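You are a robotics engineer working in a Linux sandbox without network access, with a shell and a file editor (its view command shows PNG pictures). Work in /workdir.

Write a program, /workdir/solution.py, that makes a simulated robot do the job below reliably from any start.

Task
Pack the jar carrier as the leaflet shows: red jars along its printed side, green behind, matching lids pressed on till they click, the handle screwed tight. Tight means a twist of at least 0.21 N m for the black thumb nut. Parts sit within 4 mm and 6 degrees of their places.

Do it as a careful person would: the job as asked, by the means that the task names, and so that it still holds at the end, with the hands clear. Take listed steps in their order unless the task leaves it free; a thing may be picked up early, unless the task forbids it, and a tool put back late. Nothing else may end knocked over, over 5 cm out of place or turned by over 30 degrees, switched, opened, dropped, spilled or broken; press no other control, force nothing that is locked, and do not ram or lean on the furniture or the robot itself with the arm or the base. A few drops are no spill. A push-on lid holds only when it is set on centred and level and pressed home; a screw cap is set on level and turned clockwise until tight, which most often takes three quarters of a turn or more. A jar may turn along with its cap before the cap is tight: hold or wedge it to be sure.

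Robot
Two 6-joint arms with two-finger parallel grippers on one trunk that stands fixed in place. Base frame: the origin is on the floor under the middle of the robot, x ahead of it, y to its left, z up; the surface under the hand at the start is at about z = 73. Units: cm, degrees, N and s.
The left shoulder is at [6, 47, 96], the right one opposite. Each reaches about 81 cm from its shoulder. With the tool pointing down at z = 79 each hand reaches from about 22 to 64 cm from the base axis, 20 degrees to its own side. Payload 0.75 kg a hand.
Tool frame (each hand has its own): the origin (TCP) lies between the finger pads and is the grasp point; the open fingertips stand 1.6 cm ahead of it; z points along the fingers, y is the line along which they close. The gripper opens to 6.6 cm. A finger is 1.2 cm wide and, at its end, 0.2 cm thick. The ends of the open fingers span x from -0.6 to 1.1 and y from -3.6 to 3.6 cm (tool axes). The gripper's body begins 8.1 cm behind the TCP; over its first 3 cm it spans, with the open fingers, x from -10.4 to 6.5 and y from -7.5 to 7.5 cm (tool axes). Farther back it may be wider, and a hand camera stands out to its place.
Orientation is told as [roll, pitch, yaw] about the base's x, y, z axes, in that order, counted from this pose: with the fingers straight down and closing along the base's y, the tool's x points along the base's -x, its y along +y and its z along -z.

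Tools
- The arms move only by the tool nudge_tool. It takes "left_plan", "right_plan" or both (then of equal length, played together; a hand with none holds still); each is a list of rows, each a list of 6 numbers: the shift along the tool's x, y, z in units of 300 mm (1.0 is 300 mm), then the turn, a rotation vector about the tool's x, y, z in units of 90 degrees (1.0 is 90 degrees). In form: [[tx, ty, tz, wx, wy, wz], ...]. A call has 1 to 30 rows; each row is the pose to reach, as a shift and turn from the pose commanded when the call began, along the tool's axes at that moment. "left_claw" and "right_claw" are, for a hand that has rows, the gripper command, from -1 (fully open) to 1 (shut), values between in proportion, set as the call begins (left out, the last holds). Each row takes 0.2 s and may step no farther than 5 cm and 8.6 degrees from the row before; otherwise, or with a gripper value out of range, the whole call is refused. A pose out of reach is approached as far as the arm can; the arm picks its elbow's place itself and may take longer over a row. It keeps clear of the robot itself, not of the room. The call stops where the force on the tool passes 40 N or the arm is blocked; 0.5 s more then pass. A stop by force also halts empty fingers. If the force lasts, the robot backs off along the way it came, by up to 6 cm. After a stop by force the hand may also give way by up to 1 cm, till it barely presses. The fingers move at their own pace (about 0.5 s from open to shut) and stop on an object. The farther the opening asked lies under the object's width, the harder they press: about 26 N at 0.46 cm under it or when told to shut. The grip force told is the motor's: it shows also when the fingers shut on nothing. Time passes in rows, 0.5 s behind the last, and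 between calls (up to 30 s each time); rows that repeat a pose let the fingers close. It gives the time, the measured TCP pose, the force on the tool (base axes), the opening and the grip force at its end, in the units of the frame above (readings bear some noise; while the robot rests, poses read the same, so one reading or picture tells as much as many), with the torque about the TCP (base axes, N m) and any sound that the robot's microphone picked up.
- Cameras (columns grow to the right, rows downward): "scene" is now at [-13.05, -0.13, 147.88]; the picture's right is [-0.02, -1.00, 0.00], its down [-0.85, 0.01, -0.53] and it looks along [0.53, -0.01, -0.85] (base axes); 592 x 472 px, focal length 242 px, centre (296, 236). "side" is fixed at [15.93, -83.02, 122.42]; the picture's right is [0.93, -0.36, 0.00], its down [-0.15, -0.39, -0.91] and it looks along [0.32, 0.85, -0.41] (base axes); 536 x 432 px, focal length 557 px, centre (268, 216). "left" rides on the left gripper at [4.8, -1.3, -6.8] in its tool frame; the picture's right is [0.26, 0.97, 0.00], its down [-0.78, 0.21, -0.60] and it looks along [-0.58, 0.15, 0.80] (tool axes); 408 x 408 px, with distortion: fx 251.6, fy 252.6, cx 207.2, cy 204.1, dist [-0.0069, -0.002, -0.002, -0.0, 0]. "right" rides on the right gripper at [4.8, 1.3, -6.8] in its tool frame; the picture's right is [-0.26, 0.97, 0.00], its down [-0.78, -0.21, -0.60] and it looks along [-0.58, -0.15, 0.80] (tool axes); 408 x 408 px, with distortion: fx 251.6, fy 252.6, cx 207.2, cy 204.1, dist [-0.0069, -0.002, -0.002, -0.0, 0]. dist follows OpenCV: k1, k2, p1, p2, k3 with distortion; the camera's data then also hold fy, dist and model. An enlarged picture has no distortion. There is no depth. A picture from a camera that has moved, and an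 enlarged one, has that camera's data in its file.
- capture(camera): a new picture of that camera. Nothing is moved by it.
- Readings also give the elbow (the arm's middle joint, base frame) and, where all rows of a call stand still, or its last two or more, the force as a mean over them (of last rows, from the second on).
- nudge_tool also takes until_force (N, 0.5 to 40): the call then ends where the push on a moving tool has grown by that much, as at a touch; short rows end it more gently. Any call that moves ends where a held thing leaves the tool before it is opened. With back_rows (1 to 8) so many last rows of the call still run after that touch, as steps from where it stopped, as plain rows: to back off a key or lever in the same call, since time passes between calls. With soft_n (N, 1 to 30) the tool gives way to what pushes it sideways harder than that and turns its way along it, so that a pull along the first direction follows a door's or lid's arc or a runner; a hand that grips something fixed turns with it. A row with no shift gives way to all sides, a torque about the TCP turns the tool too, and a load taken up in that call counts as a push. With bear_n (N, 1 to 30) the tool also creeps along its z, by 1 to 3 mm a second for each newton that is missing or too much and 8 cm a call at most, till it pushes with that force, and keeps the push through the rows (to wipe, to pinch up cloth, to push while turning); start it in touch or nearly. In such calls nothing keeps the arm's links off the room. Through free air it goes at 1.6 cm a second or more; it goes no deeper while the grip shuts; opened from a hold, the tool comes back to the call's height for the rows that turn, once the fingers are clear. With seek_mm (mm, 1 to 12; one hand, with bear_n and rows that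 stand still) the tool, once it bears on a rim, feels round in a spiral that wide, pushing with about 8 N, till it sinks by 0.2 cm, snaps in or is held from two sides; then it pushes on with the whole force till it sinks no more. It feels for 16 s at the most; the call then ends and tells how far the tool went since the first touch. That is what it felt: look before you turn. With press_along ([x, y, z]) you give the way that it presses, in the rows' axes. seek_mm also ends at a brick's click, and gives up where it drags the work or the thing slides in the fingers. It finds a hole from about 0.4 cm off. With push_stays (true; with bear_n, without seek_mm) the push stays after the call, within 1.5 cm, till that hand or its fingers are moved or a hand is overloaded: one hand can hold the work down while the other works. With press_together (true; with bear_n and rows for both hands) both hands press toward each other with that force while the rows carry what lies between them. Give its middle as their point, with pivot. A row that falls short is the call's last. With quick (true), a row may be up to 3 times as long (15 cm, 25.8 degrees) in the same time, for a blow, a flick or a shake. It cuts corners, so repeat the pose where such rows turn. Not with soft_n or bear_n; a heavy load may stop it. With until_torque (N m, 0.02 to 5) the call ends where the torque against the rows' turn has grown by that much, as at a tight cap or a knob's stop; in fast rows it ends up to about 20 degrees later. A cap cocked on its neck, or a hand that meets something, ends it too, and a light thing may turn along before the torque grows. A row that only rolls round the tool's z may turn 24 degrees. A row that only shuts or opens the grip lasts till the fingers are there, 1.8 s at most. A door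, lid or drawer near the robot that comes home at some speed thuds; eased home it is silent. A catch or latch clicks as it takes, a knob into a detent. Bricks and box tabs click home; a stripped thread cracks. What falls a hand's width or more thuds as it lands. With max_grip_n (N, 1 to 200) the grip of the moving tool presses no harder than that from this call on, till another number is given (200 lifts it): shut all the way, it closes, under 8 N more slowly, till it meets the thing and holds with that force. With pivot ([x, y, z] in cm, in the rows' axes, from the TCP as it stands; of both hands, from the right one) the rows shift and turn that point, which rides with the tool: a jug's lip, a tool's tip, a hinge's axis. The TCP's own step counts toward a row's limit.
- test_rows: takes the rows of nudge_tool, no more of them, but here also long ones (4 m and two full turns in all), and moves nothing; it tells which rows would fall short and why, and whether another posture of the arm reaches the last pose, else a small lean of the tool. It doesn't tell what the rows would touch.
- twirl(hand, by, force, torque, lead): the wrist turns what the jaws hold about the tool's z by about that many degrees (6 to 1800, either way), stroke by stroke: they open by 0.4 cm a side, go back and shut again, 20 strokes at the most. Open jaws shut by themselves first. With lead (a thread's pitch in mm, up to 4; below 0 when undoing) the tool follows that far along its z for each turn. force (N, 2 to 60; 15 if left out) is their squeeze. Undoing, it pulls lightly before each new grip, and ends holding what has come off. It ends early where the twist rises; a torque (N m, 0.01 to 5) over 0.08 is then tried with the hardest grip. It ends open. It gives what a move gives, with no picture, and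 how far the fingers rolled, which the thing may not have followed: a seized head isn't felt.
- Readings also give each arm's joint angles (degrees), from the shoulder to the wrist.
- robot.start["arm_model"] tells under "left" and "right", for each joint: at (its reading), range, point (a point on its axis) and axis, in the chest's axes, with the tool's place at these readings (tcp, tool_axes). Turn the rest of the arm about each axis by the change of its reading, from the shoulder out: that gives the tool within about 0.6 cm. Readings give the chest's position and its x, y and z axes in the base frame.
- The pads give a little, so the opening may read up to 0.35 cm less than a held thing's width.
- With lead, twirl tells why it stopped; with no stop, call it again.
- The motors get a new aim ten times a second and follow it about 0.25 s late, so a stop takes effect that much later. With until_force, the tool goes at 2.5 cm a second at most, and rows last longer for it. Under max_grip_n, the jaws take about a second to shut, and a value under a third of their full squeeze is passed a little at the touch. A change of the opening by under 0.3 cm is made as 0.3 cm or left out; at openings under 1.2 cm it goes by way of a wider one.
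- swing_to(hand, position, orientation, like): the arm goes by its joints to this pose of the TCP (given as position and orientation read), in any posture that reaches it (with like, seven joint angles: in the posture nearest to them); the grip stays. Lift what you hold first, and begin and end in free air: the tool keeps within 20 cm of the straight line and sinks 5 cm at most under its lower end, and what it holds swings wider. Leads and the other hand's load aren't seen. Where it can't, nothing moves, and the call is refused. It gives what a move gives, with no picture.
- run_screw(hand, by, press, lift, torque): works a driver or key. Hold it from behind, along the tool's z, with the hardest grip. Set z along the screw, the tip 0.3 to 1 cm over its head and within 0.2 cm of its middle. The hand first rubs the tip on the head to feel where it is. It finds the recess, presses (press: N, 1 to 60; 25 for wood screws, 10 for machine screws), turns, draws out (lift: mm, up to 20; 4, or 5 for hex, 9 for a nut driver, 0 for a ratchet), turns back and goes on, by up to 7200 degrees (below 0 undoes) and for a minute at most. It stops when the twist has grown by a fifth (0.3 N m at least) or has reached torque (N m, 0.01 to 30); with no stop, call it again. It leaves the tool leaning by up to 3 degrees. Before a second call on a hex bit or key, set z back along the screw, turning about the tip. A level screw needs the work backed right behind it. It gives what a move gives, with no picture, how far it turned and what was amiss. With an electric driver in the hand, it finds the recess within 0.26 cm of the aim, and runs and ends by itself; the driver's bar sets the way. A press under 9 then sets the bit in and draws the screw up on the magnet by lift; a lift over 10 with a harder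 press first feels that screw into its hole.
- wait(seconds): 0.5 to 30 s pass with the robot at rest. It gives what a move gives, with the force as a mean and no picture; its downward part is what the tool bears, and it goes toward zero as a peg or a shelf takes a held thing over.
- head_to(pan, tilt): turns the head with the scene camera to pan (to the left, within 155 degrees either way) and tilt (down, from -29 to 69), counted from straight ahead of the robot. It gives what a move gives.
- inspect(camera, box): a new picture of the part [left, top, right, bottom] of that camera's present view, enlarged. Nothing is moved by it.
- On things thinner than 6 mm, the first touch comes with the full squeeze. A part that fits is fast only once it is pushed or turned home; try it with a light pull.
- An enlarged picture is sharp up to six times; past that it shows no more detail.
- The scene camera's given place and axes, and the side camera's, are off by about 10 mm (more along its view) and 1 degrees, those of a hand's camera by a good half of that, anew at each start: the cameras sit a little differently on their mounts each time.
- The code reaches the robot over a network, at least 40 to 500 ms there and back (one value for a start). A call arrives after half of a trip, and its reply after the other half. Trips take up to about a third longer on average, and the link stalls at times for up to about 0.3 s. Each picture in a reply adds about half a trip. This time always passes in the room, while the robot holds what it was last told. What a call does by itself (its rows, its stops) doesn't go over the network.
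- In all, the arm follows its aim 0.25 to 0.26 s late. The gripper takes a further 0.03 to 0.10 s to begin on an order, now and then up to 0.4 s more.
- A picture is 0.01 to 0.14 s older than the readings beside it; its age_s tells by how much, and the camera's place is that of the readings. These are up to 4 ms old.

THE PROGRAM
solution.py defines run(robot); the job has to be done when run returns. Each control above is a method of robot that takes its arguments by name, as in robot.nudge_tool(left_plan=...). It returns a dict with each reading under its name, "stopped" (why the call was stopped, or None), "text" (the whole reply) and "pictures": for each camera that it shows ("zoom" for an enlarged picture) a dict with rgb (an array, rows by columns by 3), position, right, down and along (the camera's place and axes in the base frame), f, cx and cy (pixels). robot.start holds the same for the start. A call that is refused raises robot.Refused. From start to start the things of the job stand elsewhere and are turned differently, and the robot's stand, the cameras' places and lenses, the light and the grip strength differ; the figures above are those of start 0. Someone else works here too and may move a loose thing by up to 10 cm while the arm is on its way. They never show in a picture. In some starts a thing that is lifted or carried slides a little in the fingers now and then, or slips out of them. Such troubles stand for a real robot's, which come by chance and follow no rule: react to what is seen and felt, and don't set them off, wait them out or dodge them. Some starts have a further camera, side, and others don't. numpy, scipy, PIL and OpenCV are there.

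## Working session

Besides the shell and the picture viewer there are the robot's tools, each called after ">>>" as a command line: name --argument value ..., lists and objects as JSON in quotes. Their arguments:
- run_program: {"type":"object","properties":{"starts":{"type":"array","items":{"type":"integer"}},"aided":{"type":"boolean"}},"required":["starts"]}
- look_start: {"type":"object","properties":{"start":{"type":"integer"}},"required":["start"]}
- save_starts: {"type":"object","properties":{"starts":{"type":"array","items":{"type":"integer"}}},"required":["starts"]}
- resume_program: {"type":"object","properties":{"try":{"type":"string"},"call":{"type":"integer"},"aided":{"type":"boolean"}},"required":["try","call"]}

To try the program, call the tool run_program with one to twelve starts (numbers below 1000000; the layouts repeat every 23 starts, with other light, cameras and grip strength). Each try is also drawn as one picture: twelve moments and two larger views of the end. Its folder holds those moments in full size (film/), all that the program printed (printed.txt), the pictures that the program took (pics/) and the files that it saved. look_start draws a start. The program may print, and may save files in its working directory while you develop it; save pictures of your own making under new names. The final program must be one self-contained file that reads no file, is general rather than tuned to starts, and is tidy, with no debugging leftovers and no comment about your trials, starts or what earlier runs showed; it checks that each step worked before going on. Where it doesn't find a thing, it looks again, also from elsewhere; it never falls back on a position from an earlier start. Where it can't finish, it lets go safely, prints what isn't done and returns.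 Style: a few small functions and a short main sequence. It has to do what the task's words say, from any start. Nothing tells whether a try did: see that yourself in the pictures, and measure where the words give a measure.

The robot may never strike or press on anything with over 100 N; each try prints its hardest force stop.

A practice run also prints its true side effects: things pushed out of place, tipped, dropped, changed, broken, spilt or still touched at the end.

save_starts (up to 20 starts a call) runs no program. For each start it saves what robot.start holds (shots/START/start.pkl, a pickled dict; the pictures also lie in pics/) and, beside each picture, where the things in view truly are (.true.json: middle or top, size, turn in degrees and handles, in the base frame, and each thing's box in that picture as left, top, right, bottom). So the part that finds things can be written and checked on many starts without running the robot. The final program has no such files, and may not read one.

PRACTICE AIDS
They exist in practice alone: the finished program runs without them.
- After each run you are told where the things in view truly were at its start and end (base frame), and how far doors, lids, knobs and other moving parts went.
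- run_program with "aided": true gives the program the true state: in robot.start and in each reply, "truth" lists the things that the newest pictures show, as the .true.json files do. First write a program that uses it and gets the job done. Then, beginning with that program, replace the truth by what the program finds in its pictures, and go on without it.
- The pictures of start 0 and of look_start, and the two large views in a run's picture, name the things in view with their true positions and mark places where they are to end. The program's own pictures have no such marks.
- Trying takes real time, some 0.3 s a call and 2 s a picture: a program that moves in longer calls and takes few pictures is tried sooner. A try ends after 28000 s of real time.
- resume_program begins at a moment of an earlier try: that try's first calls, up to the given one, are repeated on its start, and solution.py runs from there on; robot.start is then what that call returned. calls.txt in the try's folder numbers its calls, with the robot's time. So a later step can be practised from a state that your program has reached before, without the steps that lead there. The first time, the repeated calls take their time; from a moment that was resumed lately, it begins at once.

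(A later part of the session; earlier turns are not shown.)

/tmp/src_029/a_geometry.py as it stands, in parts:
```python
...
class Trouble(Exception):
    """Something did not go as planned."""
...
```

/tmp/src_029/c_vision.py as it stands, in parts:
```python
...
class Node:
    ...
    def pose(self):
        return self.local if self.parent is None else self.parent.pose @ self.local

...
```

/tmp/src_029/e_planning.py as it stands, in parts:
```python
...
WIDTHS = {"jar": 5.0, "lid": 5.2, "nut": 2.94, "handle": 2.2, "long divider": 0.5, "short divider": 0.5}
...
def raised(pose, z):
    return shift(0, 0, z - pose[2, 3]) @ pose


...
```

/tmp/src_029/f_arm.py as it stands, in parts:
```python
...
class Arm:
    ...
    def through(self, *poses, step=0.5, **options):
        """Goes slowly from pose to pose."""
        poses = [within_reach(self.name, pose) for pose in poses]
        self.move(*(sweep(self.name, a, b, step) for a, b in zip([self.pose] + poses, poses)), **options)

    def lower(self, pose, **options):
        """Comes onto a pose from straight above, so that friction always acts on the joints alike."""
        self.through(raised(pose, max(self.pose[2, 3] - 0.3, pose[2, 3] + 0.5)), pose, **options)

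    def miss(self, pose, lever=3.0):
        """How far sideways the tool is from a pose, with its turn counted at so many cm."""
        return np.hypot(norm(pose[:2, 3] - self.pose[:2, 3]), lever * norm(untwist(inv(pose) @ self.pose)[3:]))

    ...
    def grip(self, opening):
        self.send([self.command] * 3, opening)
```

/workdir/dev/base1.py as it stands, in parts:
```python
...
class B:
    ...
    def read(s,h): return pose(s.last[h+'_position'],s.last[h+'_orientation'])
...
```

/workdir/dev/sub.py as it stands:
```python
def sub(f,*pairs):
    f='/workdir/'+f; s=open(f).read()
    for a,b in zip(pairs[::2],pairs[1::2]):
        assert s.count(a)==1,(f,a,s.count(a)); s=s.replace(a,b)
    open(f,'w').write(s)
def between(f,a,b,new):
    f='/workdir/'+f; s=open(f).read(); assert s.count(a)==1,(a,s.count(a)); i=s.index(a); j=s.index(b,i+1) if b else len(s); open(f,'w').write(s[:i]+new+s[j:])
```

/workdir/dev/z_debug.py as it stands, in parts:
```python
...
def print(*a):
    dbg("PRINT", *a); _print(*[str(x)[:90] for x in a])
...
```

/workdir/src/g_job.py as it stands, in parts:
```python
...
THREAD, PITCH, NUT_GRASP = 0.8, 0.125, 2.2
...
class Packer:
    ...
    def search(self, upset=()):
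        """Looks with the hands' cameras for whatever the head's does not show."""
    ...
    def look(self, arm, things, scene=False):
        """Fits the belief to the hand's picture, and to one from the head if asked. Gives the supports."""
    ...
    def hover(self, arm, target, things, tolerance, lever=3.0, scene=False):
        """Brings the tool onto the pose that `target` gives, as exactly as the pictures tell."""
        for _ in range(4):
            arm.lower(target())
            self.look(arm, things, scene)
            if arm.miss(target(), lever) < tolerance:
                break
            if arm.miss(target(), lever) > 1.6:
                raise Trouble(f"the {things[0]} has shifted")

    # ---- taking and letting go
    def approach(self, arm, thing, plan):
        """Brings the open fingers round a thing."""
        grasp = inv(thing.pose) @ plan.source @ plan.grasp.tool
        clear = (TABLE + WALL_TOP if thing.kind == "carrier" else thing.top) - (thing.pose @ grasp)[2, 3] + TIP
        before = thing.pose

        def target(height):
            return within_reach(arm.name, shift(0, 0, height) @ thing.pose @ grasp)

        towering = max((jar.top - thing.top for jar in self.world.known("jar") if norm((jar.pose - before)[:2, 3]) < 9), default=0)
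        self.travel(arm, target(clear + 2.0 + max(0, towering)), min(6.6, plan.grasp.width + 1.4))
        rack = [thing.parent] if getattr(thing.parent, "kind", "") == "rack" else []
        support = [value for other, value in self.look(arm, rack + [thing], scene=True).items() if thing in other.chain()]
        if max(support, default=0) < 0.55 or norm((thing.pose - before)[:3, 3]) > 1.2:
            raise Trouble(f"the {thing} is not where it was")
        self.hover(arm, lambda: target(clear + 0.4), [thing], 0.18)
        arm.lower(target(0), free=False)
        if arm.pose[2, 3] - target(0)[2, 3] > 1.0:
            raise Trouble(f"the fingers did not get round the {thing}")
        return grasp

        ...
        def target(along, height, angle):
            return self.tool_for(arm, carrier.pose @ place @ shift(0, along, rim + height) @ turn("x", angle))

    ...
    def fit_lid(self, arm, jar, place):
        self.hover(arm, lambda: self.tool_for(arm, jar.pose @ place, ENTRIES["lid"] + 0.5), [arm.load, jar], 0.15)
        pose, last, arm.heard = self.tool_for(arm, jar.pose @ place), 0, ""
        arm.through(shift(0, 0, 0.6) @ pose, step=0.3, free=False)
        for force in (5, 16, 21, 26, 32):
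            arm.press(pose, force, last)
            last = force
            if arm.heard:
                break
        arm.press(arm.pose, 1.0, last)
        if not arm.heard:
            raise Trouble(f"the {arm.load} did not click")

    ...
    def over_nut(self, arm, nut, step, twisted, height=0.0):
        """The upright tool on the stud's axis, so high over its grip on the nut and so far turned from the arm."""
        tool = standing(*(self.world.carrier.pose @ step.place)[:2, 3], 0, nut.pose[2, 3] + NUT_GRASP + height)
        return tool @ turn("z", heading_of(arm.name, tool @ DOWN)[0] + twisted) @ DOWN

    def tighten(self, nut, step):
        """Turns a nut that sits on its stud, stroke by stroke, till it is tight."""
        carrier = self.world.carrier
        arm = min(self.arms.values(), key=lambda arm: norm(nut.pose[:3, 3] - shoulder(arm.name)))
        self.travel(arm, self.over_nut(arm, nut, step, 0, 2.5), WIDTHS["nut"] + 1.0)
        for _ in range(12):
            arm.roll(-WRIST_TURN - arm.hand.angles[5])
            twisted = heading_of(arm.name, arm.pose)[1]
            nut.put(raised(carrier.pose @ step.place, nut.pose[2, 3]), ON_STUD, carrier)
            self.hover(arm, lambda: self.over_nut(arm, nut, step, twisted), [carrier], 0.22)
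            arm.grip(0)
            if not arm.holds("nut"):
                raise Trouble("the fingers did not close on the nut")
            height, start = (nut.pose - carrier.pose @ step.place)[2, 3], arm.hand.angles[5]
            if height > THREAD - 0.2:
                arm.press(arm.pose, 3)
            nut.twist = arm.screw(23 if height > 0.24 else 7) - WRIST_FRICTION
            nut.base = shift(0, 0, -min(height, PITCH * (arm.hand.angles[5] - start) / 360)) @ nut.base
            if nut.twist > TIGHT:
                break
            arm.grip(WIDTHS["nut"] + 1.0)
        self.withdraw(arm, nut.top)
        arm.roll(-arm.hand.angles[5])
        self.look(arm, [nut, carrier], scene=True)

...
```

```bash
cd /workdir; for s in 25 29 41 42 59 61; do echo == $s; grep -n "PRINT\|STAND_UP\|STEP" runs/030_start$s/log.txt | grep -B1 "PRINT\|STAND" | grep -v "^--" | cut -c1-130; done
```

```text
== 25
243: 197  427.0 STEP 4 green jar
256: 207  450.5 PRINT Looking again: stopped in row 14 (left hand): the held thing left the tool; the commanded pose is now the me
265: 214  457.7 STAND_UP green jar
266: 214  457.7 STAND_UP green jar
267: 214  457.7 STAND_UP green jar
295: 235  515.1 STEP 5 green jar
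296: 235  515.1 PRINT Looking again: no loose green jar is to be seen
303: 239  521.1 STAND_UP green jar
324: 254  552.4 STAND_UP green jar
345: 270  591.2 STAND_UP green jar
532: 405  853.9 STEP 10 green lid
537: 408  860.6 PRINT Looking again: the green lid is not where it was
627: 481 1001.0 STEP 12 red lid
638: 489 1020.4 PRINT Looking again: stopped in row 12 (right hand): the held thing left the tool; the commanded pose is now the m
767: 577 1183.0 STEP 15  handle
804: 607 1241.4 PRINT Trying again: the handle did not find the studs
937: 719 1486.1 STEP 17  nut
1061: 814 1707.8 PRINT The carrier is packed.
1062: 814 1707.8 PRINT calls 814 sim 1707.8 real 2984
== 29
5:   9    6.5 STEP 0  long divider
11:  12   36.5 PRINT Looking again: the nut is not where it was
259: 204  398.2 STEP 5 green jar
270: 212  413.6 PRINT Looking again: stopped in row 5 (left hand): the held thing left the tool; the commanded pose is now the mea
795: 611 1090.3 STEP 17  nut
930: 712 1299.3 PRINT The carrier is packed.
931: 712 1299.3 PRINT calls 712 sim 1299.3 real 2413
== 41
227: 177  356.3 STEP 5 green jar
244: 189  378.8 PRINT Looking again: stopped in row 6 (left hand): the held thing left the tool; the commanded pose is now the mea
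741: 559 1021.2 STEP 17  nut
861: 651 1221.3 PRINT The carrier is packed.
862: 651 1221.3 PRINT calls 651 sim 1221.3 real 2285
== 42
5:   9    6.5 STEP 0  long divider
63:  52  114.2 PRINT Looking again: stopped in row 9 (left hand): the held thing left the tool; the commanded pose is now the meas
227: 180  383.0 STEP 4 green jar
232: 183  389.7 PRINT Looking again: the green jar is not where it was
249: 195  418.6 PRINT Looking again: stopped in row 18 (left hand): the held thing left the tool; the commanded pose is now the me
258: 202  426.4 STAND_UP green jar
283: 222  470.3 STAND_UP green jar
817: 625 1193.3 STEP 17  nut
936: 715 1372.6 PRINT The carrier is packed.
937: 715 1372.6 PRINT calls 715 sim 1372.6 real 2590
== 59
181: 151  264.9 STEP 3 green jar
186: 154  273.0 PRINT Looking again: the green jar is not where it was
814: 635 1050.5 STEP 17  nut
930: 739 1266.4 PRINT Looking again: the carrier has shifted
1009: 793 1386.8 PRINT The carrier is packed.
1010: 793 1386.8 PRINT calls 793 sim 1386.8 real 2681
== 61
5:   9    6.8 STEP 0  long divider
39:  35   87.7 PRINT Looking again: the fingers did not close on the nut
379: 295  578.6 STEP 8 red jar
390: 303  594.5 PRINT Looking again: stopped in row 5 (left hand): the held thing left the tool; the commanded pose is now the mea
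442: 335  651.9 STEP 9 green lid
491: 375  727.6 PRINT Trying again: stopped in row 4 (left hand): the force on the tool passed its limit at 40 N (the readings are
1200: 755 1455.3 STEP 17  nut
1377: 841 1671.6 PRINT The carrier is packed.
1378: 841 1671.6 PRINT calls 841 sim 1671.6 real 2914
```

```bash
cd /workdir; python3 - <<'E'
exec(open('dev/sub.py').read())
sub('src/g_job.py','''            if arm.heard:
                break''','''            if arm.heard or arm.pose[2, 3] - pose[2, 3] > 0.7:
                break''')
E
sed -n "905,945p" runs/030_start59/log.txt | cut -c1-190; echo; sed -n "24,48p" runs/030_start61/log.txt | cut -c1-190
```

```text
 717 1222.1  move r [4] to [43.49 -4.31 92.04] lean 0 err [-0.07 -0.09  0.08] 0.2 dq [-0.02 -0.15  0.15  0.03  0.22  0.03] F [-6.2, -4.8, -2.0] w 3.68
 718 1222.1   look#306 scene mean 0.82 n16 nut 0.97 d[0.12 0.01 0.  ] 
 719 1222.1   look#307 right mean 0.81 n10  LOW green lid:0.47
 720 1225.4  move r [6] to [43.58 -4.22 91.86] lean 0 err [-0.08  0.03 -0.22] 0.1 dq [ 0.05 -0.23  0.86  0.08 -0.66  0.06] F [6.4, 5.5, 0.3] w 3.98
 721 1227.8  roll [-156.1] False j6 -157.3 z 18.72 F [2.1, 1.8, -0.1] T [0.0, 0.06, -0.04] w 3.98
 722 1230.0  move r [1, 5] to [43.58 -4.22 89.36] lean 0 err [0.22 0.15 0.56] 0.8 dq [ 0.02 -0.11 -0.85 -0.22  0.19  0.29] F [3.2, 3.9, 1.2] w 3.98
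 723 1230.0   look#308 right mean 0.67 n7 carrier -1.00 d[ 0.01  0.02 -0.06] LOW green lid:0.33 handle:0.47
 724 1234.3  move r [1, 2] to [43.56 -4.23 89.39] lean 0 err [ 0.03 -0.01  0.41] 0.4 dq [-0.04 -0.34 -0.12  0.02  0.19 -0.29] F [2.6, 3.1, 1.2] w 3.98
 725 1234.3   look#309 right mean 0.63 n7 carrier -1.00 d[-0.    0.04  0.  ] LOW green lid:0.40 handle:0.34 nut:0.50
 726 1238.0  grip r (0,) w 2.86 f 32.1 F [2.1, 3.1, 1.4]
 727 1239.3  press r 3 err [-0.  0.  0.] 0.1 dq [ 0.01 -0.12  0.22 -0.04 -0.2  -0.08] F [0.3, 1.5, 0.6] T [-0.11, -0.22, -0.03] w 2.86
 728 1243.1  roll [315.8  23. ] False j6 157.6 z 16.65 F [0.2, 2.4, 1.1] T [0.0, -0.27, 0.05] w 2.86
 728 1243.1  SCREW (23,) twist 0.0 nut z 14.19
 729 1244.5  grip r (3.94,) w 3.95 f 0.1 F [-1.0, -1.6, 0.5]
 730 1248.3  roll [-315.8] False j6 -157.8 z 16.61 F [-0.9, -0.1, 0.3] T [0.02, -0.02, -0.06] w 3.95
 731 1249.9  move r [1, 2] to [43.57 -4.21 89.28] lean 0 err [-0.06 -0.24 -0.68] 0.7 dq [-0.14  0.25  0.83  0.07 -0.35 -0.1 ] F [-3.7, -3.1, -0.2] w 3.95
 732 1249.9   look#310 right mean 0.64 n5 carrier -1.00 d[-0.01 -0.06 -0.03] LOW green lid:0.33
 733 1254.0  grip r (0,) w 2.83 f 31.4 F [1.4, 1.2, 4.6]
 734 1255.2  press r 3 err [0.01 0.   0.  ] 0.1 dq [ 0.01 -0.09  0.17 -0.04 -0.17 -0.09] F [1.2, 1.1, 11.7] T [-0.03, 0.12, -0.09] w 2.82
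 735 1259.0  roll [316.1  23. ] False j6 157.6 z 15.43 F [2.9, 1.6, 10.4] T [-0.06, 0.02, 0.05] w 2.81
 735 1259.0  SCREW (23,) twist 0.0 nut z 14.10
 736 1260.4  grip r (3.94,) w 3.91 f 0.1 F [-0.1, 0.5, 0.6]
 737 1264.2  roll [-315.6] False j6 -157.3 z 14.85 F [-2.2, -4.3, -0.6] T [0.07, -0.09, -0.14] w 3.9
 738 1266.4  move r [4, 2] to [43.48 -4.28 89.19] lean 0 err [ 0.11 -0.07 -0.16] 0.3 dq [-0.13 -0.24  0.75 -0.   -0.8  -0.22] F [5.8, 6.4, -0.1] w 3.91
 739 1266.4   look#311 right mean 0.61 n8 carrier -1.00 d[-0.86 -0.66 -0.04] LOW green jar:0.35 green lid:0.31 rack:0.49
 739 1266.4 PRINT Looking again: the carrier has shifted
 739 1266.4 CLEAR_HANDS
 741 1278.1  move r [2, 17] to [ 30. -38. 100.] lean 40 err [0.1  0.18 0.44] 1.5 dq [ 0.66 -0.62 -0.36 -0.14 -0.34 -0.15] F [2.6, 0.9, 0.7] w 3.91
 741 1278.1 FIND_THINGS
 744 1278.1   look#312 scene mean 0.78 n18 red jar 0.48 d[-2.14 -0.71  0.  ]; red jar 0.78 d[-0.77 -0.39  0.01]; green jar 0.87 d[-1.08 -0.53  0.02] LOW red lid:0.48 green lid:0.37 red lid:0
 744 1278.1   look#313 scene mean 0.89 n20 red jar 0.84 d[0.97 0.32 0.05]; red jar 0.78 d[-0.02 -0.01  0.04]; green jar 0.88 d[-0.03  0.    0.05] 
 744 1278.1 SURVEY lacking []
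 745 1284.7  move r [9, 1] to [41.76 -4.94 91.75] lean 0 err [-0.01 -0.35 -0.42] 0.5 dq [-0.24 -0.53  1.79  0.01 -1.05  0.26] F [1.0, 0.5, 1.8] w 3.91
 746 1287.1  roll [-156.3] False j6 -157.4 z 17.88 F [-4.2, -4.1, -0.2] T [0.01, -0.04, -0.04] w 3.91
 747 1289.1  move r [2, 3] to [41.76 -4.94 89.25] lean 0 err [ 0.23 -0.06 -0.12] 0.4 dq [-0.22  0.56 -0.82 -0.02  0.49  0.16] F [0.3, 0.7, 2.1] w 3.91
 748 1289.1   look#314 right mean 0.77 n6 carrier -1.00 d[ 0.09 -0.01 -0.01] 
 749 1291.9  move r [2, 2] to [41.66 -5.   89.21] lean 0 err [-0.1   0.01 -0.26] 0.8 dq [ 0.08  0.76 -0.9   0.03  0.96  0.15] F [-0.1, 1.0, 1.4] w 3.91
 750 1291.9   look#315 right mean 0.76 n5 carrier -1.00 d[ 0.01  0.03 -0.01] 
 751 1294.3  grip r (0,) w 2.86 f 31.9 F [0.4, 0.8, 5.9]
 752 1298.1  roll [315.3  23. ] False j6 157.0 z 15.81 F [-1.1, -1.3, 4.1] T [0.05, 0.06, 0.08] w 2.84
 752 1298.1  SCREW (23,) twist 0.0 nut z 14.00

  23   62.9  grip l (3.88,) w 3.88 f 0.0 F [0.8, -1.4, 0.1]
  24   64.7  move l [4] to [35.08 17.94 77.9 ] lean 0 err [-0.12  0.   -0.07] 0.4 dq [ 0.    0.07  0.05 -0.35  0.08 -0.  ] F [1.1, -1.1, -1.2] w 3.88
  25   64.7   look#10 scene mean 0.96 n3 nut 0.95 d[ 0.09  0.01 -0.  ] 
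  26   64.7   look#11 left mean 0.58 n5  LOW red lid:0.41 red lid:0.29
  26   64.7 SET_ASIDE nut
  26   64.7 PICK nut left at [42.26 16.82] cost 0.1 lean 0 tcp [-0.    0.    2.15]
  27   71.5  move l [4] to [42.26 16.82 83.4 ] lean 0 err [ 0.08 -0.09 -0.14] 0.1 dq [-0.05  0.3  -0.22  0.06 -0.16 -0.04] F [-4.9, 3.3, 0.7] w 4.38
  28   71.5   look#12 scene mean 0.95 n6 nut 0.93 d[0. 0. 0.] 
  29   71.5   look#13 left mean 0.88 n12  LOW rack:0.41
  30   77.3  move l [1, 13] to [42.27 16.82 76.8 ] lean 0 err [ 0.07 -0.04  0.18] 0.3 dq [ 0.04 -0.22  0.   -0.08 -0.02  0.24] F [0.3, -0.6, 1.8] w 4.38
  31   77.3   look#14 left mean 0.51 n6 nut 0.21 d[-0.02 -0.02 -0.01] LOW rack:0.31 short divider:0.36 nut:0.21
  32   81.7  move l [1, 2] to [42.27 16.82 76.8 ] lean 0 err [-0.02  0.1   0.02] 0.1 dq [ 0.05 -0.17  0.28  0.09 -0.16 -0.12] F [0.5, -1.7, 1.3] w 4.38
  33   81.7   look#15 left mean 0.47 n5 nut 0.14 d[ 0.   -0.03  0.03] LOW rack:0.42 short divider:0.24 nut:0.14
  34   86.1  move l [1, 3] to [42.27 16.82 75.15] lean 0 err [-0.2   0.22 -0.23] 0.5 dq [ 0.01  0.1   0.39  0.12 -0.03 -0.21] F [-1.6, 1.2, 0.9] w 4.38
  35   87.7  grip l (0,) w 0.0 f 25.7 F [-0.9, 1.4, 0.6]
  35   87.7 PRINT Looking again: the fingers did not close on the nut
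  35   87.7 CLEAR_HANDS
  36   89.3  grip l (1.0,) w 1.0 f 0.1 F [-0.3, 0.0, 0.2]
  37   91.1  move l [4] to [42.04 17.02 77.84] lean 1 err [-0.21  0.13 -0.15] 0.7 dq [-0.05  0.16  0.07  0.02  0.42 -0.15] F [0.5, 0.2, -2.8] w 1.0
  38   93.9  move l [9] to [ 30.  38. 100.] lean 40 err [0.09 0.01 0.5 ] 1.5 dq [-0.24 -0.93 -0.3   0.28 -0.29  0.07] F [2.0, -0.6, 0.2] w 1.0
  38   93.9 FIND_THINGS
  41   93.9   look#16 scene mean 0.89 n21 red jar 1.00 d[-0.    0.01  0.01]; red jar 0.92 d[-0.    0.01  0.01]; green jar 0.93 d[0.01 0.   0.01] LOW nut:0.22 rack:0.45
  41   93.9   look#17 scene mean 0.95 n21 red jar 1.00 d[-0. -0.  0.]; red jar 0.92 d[-0. -0.  0.]; green jar 0.93 d[-0. -0.  0.] 
  41   93.9 SURVEY lacking []
  41   93.9 SET_ASIDE nut
```

```bash
cd /workdir; grep -n "HANDLE_TOP\b" src/b_shapes.py | head -3; python3 - <<'E'
import glob,re,numpy as np
for d in sorted(glob.glob('runs/0[23][05]_start*')):
    if d.startswith('runs/020'): continue
    L=open(d+'/log.txt').read().split('\n'); out=[]; tot=0; zs=[]; back=[]; j=-158
    for l in L:
        if 'FIT_NUT' in l: tot=0; zs=[]; back=[]
        r=re.search(r'roll \[(.*?)\] (\w+) j6 (\S+) z (\S+) F',l)
        if r:
            a=float(r[1].split()[0]); j2=float(r[3]); z=float(r[4])
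            if a>1 and 'w 2.' in l: tot+=j2-j; zs.append(z)
            elif a<-200: back.append(z)
            j=j2
        r=re.search(r'SCREW .* twist (\S+)',l)
        if r and float(r[1])>0.3: out.append(f"{tot:.0f} z{zs[-1]:.2f} min{min(zs):.2f} back{min(back):.2f}")
    print(d[5:],*out,sep=' | ')
E
```

```text
122:CELL_X, CELL_Y, DIVIDER_HEIGHT, JAR_TOP, LID_SEAT, HANDLE_TOP = 3.3, 6.6, 3.6, 6.8, 5.75, POST_TOP + 1.6
025_start23
025_start24 | 2172 z15.40 min15.40 back15.37 | 2199 z15.49 min15.49 back15.43
025_start26 | 2208 z15.36 min15.36 back15.46 | 2181 z15.48 min15.47 back15.42
025_start27 | 2182 z15.82 min15.62 back15.43 | 2190 z15.52 min15.52 back15.35
025_start28 | 2176 z15.49 min15.49 back15.42 | 2191 z15.52 min15.35 back14.99
025_start33 | 2171 z15.75 min15.56 back15.42 | 2173 z15.36 min15.36 back15.24
025_start35 | 2202 z15.48 min15.47 back15.41 | 2200 z15.67 min15.67 back15.55
025_start36 | 2188 z15.57 min15.57 back15.55 | 2194 z15.26 min15.26 back15.31
025_start37 | 2171 z15.47 min15.47 back15.25 | 2181 z15.65 min15.54 back15.46
025_start38 | 2192 z15.62 min15.54 back15.42 | 2189 z15.70 min15.69 back15.29
025_start39 | 2174 z15.53 min15.47 back15.33 | 2179 z15.40 min15.39 back15.41
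025_start40 | 2172 z15.61 min15.59 back15.40 | 2274 z15.64 min15.52 back15.33
030_start25 | 2201 z15.21 min15.21 back15.38 | 2199 z15.55 min15.44 back15.37
030_start29 | 2188 z15.39 min15.38 back15.28 | 2182 z15.69 min15.58 back15.38
030_start30 | 2190 z15.51 min15.51 back15.47 | 2207 z15.63 min15.41 back15.36
030_start31 | 2191 z15.61 min15.61 back15.51 | 2179 z15.50 min15.50 back15.61
030_start32 | 2188 z15.51 min15.51 back15.36 | 2193 z15.65 min15.49 back15.43
030_start34 | 2192 z15.41 min15.41 back15.44 | 2207 z15.51 min15.49 back15.38
030_start41 | 2196 z15.49 min15.42 back15.34 | 2172 z15.55 min15.54 back15.20
030_start42 | 2172 z15.63 min15.52 back15.39 | 2179 z15.68 min15.55 back15.47
030_start51 | 2185 z15.72 min15.72 back15.40 | 2170 z15.67 min15.39 back15.42
030_start56 | 2190 z15.68 min15.63 back15.36 | 2198 z15.42 min15.42 back15.35
030_start59 | 2216 z15.54 min15.38 back15.31 | 2202 z15.63 min15.43 back14.85
030_start61 | 2194 z15.46 min15.45 back15.49 | 2180 z15.49 min15.33 back15.15
```

```bash
cd /workdir; python3 - <<'E'
import glob,re,numpy as np,collections
S=collections.defaultdict(list)
for d in sorted(glob.glob('runs/0[23][015]_start*')):
    if d.startswith('runs/020'): continue
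    L=open(d+'/log.txt').read().split('\n')
    for i,l in enumerate(L):
        r=re.search(r'PICK (.*?) (left|right) at',l)
        if r:
            sup=None;ok=True
            for m in L[i+1:i+25]:
                if 'PRINT' in m: ok=False;break
                if ' grip ' in m: ok='PRINT' not in L[L.index(m,i)+1]; break
                q=re.search(r'look#\d+ (left|right) mean \S+ n\d+ '+r[1]+r' (\S+)',m)
                if q: sup=float(q[2])
            if sup is not None: S[r[1].split()[-1]].append((sup,ok,d[5:],l[:4]))
for k,v in S.items():
    a=np.array([x[0] for x in v]); print(k,len(a),'unseen',(a<0).sum(),np.percentile(a[a>=0],[1,5,50]).round(2),[x for x in sorted(v) if 0<=x[0]<0.5 or not x[1]][:8])
E
```

```text
nut 125 unseen 0 [0.06 0.53 0.64] [(0.05, False, '025_start26', ' 521'), (0.06, False, '021_start15', '   9'), (0.07, False, '030_start29', '   9'), (0.14, False, '030_start61', '  26')]
lid 234 unseen 0 [0.71 0.76 0.91] [(0.08, False, '030_start25', ' 405'), (0.88, False, '021_start19', ' 376'), (0.9, False, '021_start13', ' 346'), (0.96, False, '021_start13', ' 365')]
divider 111 unseen 0 [0.6  0.74 0.88] []
jar 264 unseen 0 [0.1  0.76 0.9 ] [(0.03, False, '021_start13', ' 236'), (0.06, False, '025_start23', ' 218'), (0.08, False, '030_start42', ' 180'), (0.11, False, '021_start11', ' 233'), (0.11, False, '021_start16', ' 187'), (0.2, False, '025_start40', ' 141'), (0.21, False, '030_start59', ' 151'), (0.4, False, '025_start24', ' 290')]
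handle 32 unseen 0 [0.76 0.77 0.88] []
```

```bash
cd /workdir; grep -h -A12 " PULL" runs/0[23][015]_start*/log.txt | grep -o "\(left\|right\) mean .* carrier [-0-9.]* d" | grep -o "carrier [-0-9.]*" | sort -k2 -n | head -4 | tr '\n' ' '; python3 - <<'E'
exec(open('dev/sub.py').read())
sub('src/g_job.py','''        """Brings the tool onto the pose that `target` gives, as exactly as the pictures tell."""
        for _ in range(4):
            arm.lower(target())
            self.look(arm, things, scene)
            if arm.miss(target(), lever) < tolerance:
                break
            if arm.miss(target(), lever) > 1.6:
                raise Trouble(f"the {things[0]} has shifted")
''','''        """Brings the tool onto the pose that `target` gives, as exactly as the pictures tell. Gives the supports."""
        for _ in range(4):
            arm.lower(target())
            support = self.look(arm, things, scene)
            if arm.miss(target(), lever) < tolerance:
                break
            if arm.miss(target(), lever) > 1.6:
                raise Trouble(f"the {things[0]} has shifted")
        return support
''','''        self.hover(arm, lambda: target(clear + 0.4), [thing], 0.18)
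''','''        if self.hover(arm, lambda: target(clear + 0.4), [thing], 0.18).get(thing, 1) < 0.3:
            raise Trouble(f"the {thing} has been moved")
''','''            self.hover(arm, lambda: self.over_nut(arm, nut, step, twisted), [carrier], 0.22)
            arm.grip(0)
''','''            self.hover(arm, lambda: self.over_nut(arm, nut, step, twisted), [carrier], 0.22)
            if arm.pose[2, 3] < nut.pose[2, 3] + NUT_GRASP - 0.35:
                arm.through(self.over_nut(arm, nut, step, twisted))
            arm.grip(0)
''','''            arm.grip(WIDTHS["nut"] + 1.0)
        self.withdraw''','''            arm.grip(WIDTHS["nut"] + 1.0)
            arm.through(raised(arm.pose, nut.pose[2, 3] + NUT_GRASP + 0.8))
        self.withdraw''')
E
sed -n "767,812p" runs/030_start25/log.txt | cut -c1-180 | tail -32
```

```text
carrier -1.00 carrier -1.00 carrier -1.00 carrier -1.00  589 1207.4   look#269 left mean 0.78 n3  
 590 1211.6  move l [1] to [41.76  0.54 92.73] lean 18 err [ 0.13  0.11 -0.08] 0.8 dq [ 0.06  0.42 -0.72  0.39  0.7  -0.64] F [5.3, -5.8, -0.7] w 2.08
 591 1211.6   look#270 scene mean 0.88 n16 handle 0.93 d[0.03 0.01 0.02] tilt 0.3; carrier 0.91 d[-0.  0.  0.] 
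 592 1211.6   look#271 left mean 0.80 n3  
 592 1211.6 FIT_HANDLE carrier [-0.   0.  11.8]
 593 1215.5  move l [1, 4] to [41.76  0.54 90.81] lean 18 err [0.01 0.02 0.06] 0.1 dq [ 0.04 -0.15  0.19 -0.06 -0.15  0.02] F [1.3, -0.7, -0.5] w 2.08
 594 1215.5   look#272 scene mean 0.89 n16 handle 0.94 d[ 0.02 -0.01 -0.02] tilt 0.3; carrier 0.91 d[-0.01  0.    0.  ] 
 595 1215.5   look#273 left mean 0.82 n3  
 596 1219.1  move l [1, 2] to [41.76  0.54 90.23] lean 18 err [-0.02  0.07 -0.58] 0.2 dq [ 0.01  0.25  0.64  0.01 -0.64  0.23] F [4.0, -3.3, 3.2] w 2.08
 597 1220.8  press l 6 err [-0.15  0.17 -0.5 ] 0.7 dq [-0.03  0.16  0.58  0.09 -0.1   0.29] F [1.7, -2.9, -2.6] T [-0.1, 0.0, -0.08] w 2.08
 598 1220.8   look#274 scene mean 0.88 n16 handle 0.96 d[ 0.02 -0.05  0.03] tilt 1.7; carrier 0.93 d[0. 0. 0.] 
 599 1220.8   look#275 left mean 0.84 n4  
 599 1220.8   THREADED [0.75 0.13] ends [ -0.22  10.67  14.25  -0.32 -10.42  14.87]
 600 1229.6  rub (5, 0.3) err [-0.06  0.2  -0.95] F [3.9, -6.8, 0.3]
 601 1230.8  press l 6 err [-0.13  0.23 -0.93] 1.2 dq [ 0.1   0.8   0.2  -0.14  0.28  0.32] F [3.6, -5.4, -1.4] T [-0.05, -0.04, -0.05] w 2.08
 602 1230.8   look#276 scene mean 0.88 n16 handle 0.92 d[ 0.03 -0.1   0.07] tilt 4.5; carrier 0.92 d[-0.06  0.09  0.01] 
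 603 1230.8   look#277 left mean 0.80 n5  
 603 1230.8   THREADED [1.6  0.03] ends [ -0.12  10.58  13.4   -0.33 -10.46  14.97]
 604 1240.1  rub (5, 0.55) err [-0.01  0.06 -0.78] F [3.9, -5.1, -0.7]
 605 1241.4  press l 6 err [-0.11  0.23 -0.87] 1.1 dq [0.06 0.62 0.42 0.01 0.08 0.16] F [4.8, -7.4, 0.8] T [0.04, 0.02, -0.06] w 2.08
 606 1241.4   look#278 scene mean 0.89 n16 handle 0.97 d[ 0.07 -0.05  0.03] tilt 3.5; carrier 0.93 d[-0.05  0.12  0.  ] 
 607 1241.4   look#279 left mean 0.82 n5  
 607 1241.4   THREADED [1.51 0.11] ends [ -0.02  10.65  13.49  -0.27 -10.4   14.89]
 607 1241.4 PRINT Trying again: the handle did not find the studs
 608 1250.6  move l [2, 18, 5] to [51.68 31.84 83.18] lean 6 err [0.01 0.22 0.15] 0.2 dq [ 0.24 -0.14 -0.11  0.02  0.46  0.17] F [-0.7, -0.1, 0.5] w 2.08
 609 1250.6   look#280 scene mean 0.95 n2 handle 0.99 d[ 0.14 -0.01 -0.06] tilt 0.3 
 610 1250.6   look#281 left mean 1.00 n1  
 610 1250.6 BRING carrier [ 0.   0.  11.8]
 611 1257.8  move l [4, 18] to [41.64  0.55 92.71] lean 6 err [-0.33 -0.21 -0.22] 0.5 dq [-0.3   0.16  0.11 -0.25 -0.02  0.01] F [-5.8, 6.3, -1.8] w 2.08
 612 1257.8   look#282 scene mean 0.89 n16 handle 0.95 d[0.06 0.01 0.01] tilt 0.2; carrier 0.92 d[-0.    0.01  0.  ] 
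 613 1257.8   look#283 left mean 0.86 n5  
 613 1257.8 FIT_HANDLE carrier [ 0.   0.  11.8]
```

```bash
cd /workdir; export OMP_NUM_THREADS=1 OPENBLAS_NUM_THREADS=1; grep -h -A12 " PULL" runs/0[23][015]_start*/log.txt | grep -o "\(left\|right\) mean .* carrier [-0-9.]* d" | grep -o "carrier [0-9][0-9.]*" | sort -k2 -n | head -4 | tr '\n' ' '; dev/build.sh - 0 99; python3 dev/smoke.py 9 2>&1 | tail -3; cat src/a_geometry.py | head -40
```

```text
carrier 0.61 carrier 0.62 carrier 0.62 carrier 0.62 2383 solution.py
The carrier is packed.
calls 496 sim 490.0 real 55
"""Packs the jar carrier as its leaflet shows. Lengths are in cm, angles in degrees."""
import contextlib
import functools
import itertools
import re
from collections import namedtuple

import cv2
import numpy as np
from scipy.spatial import ConvexHull
from scipy.spatial.transform import Rotation

TABLE = 73.0
SIDE = {"left": 1, "right": -1}
OTHER = {"left": "right", "right": "left"}
inv = np.linalg.inv
norm = np.linalg.norm


class Trouble(Exception):
    """Something did not go as planned."""


# ---------------------------------------------------------------- frames

def frame(position=(0, 0, 0), rotation=np.eye(3)):
    pose = np.eye(4)
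    pose[:3, 3], pose[:3, :3] = position, rotation
    return pose


def shift(x=0.0, y=0.0, z=0.0):
    return frame((x, y, z))


def turn(axis, angle):
    i, j = {"x": (1, 2), "y": (2, 0), "z": (0, 1)}[axis]
    c, s = np.cos(np.radians(angle)), np.sin(np.radians(angle))
    pose = np.eye(4)
    pose[[i, i, j, j], [i, j, i, j]] = c, -s, s, c
```

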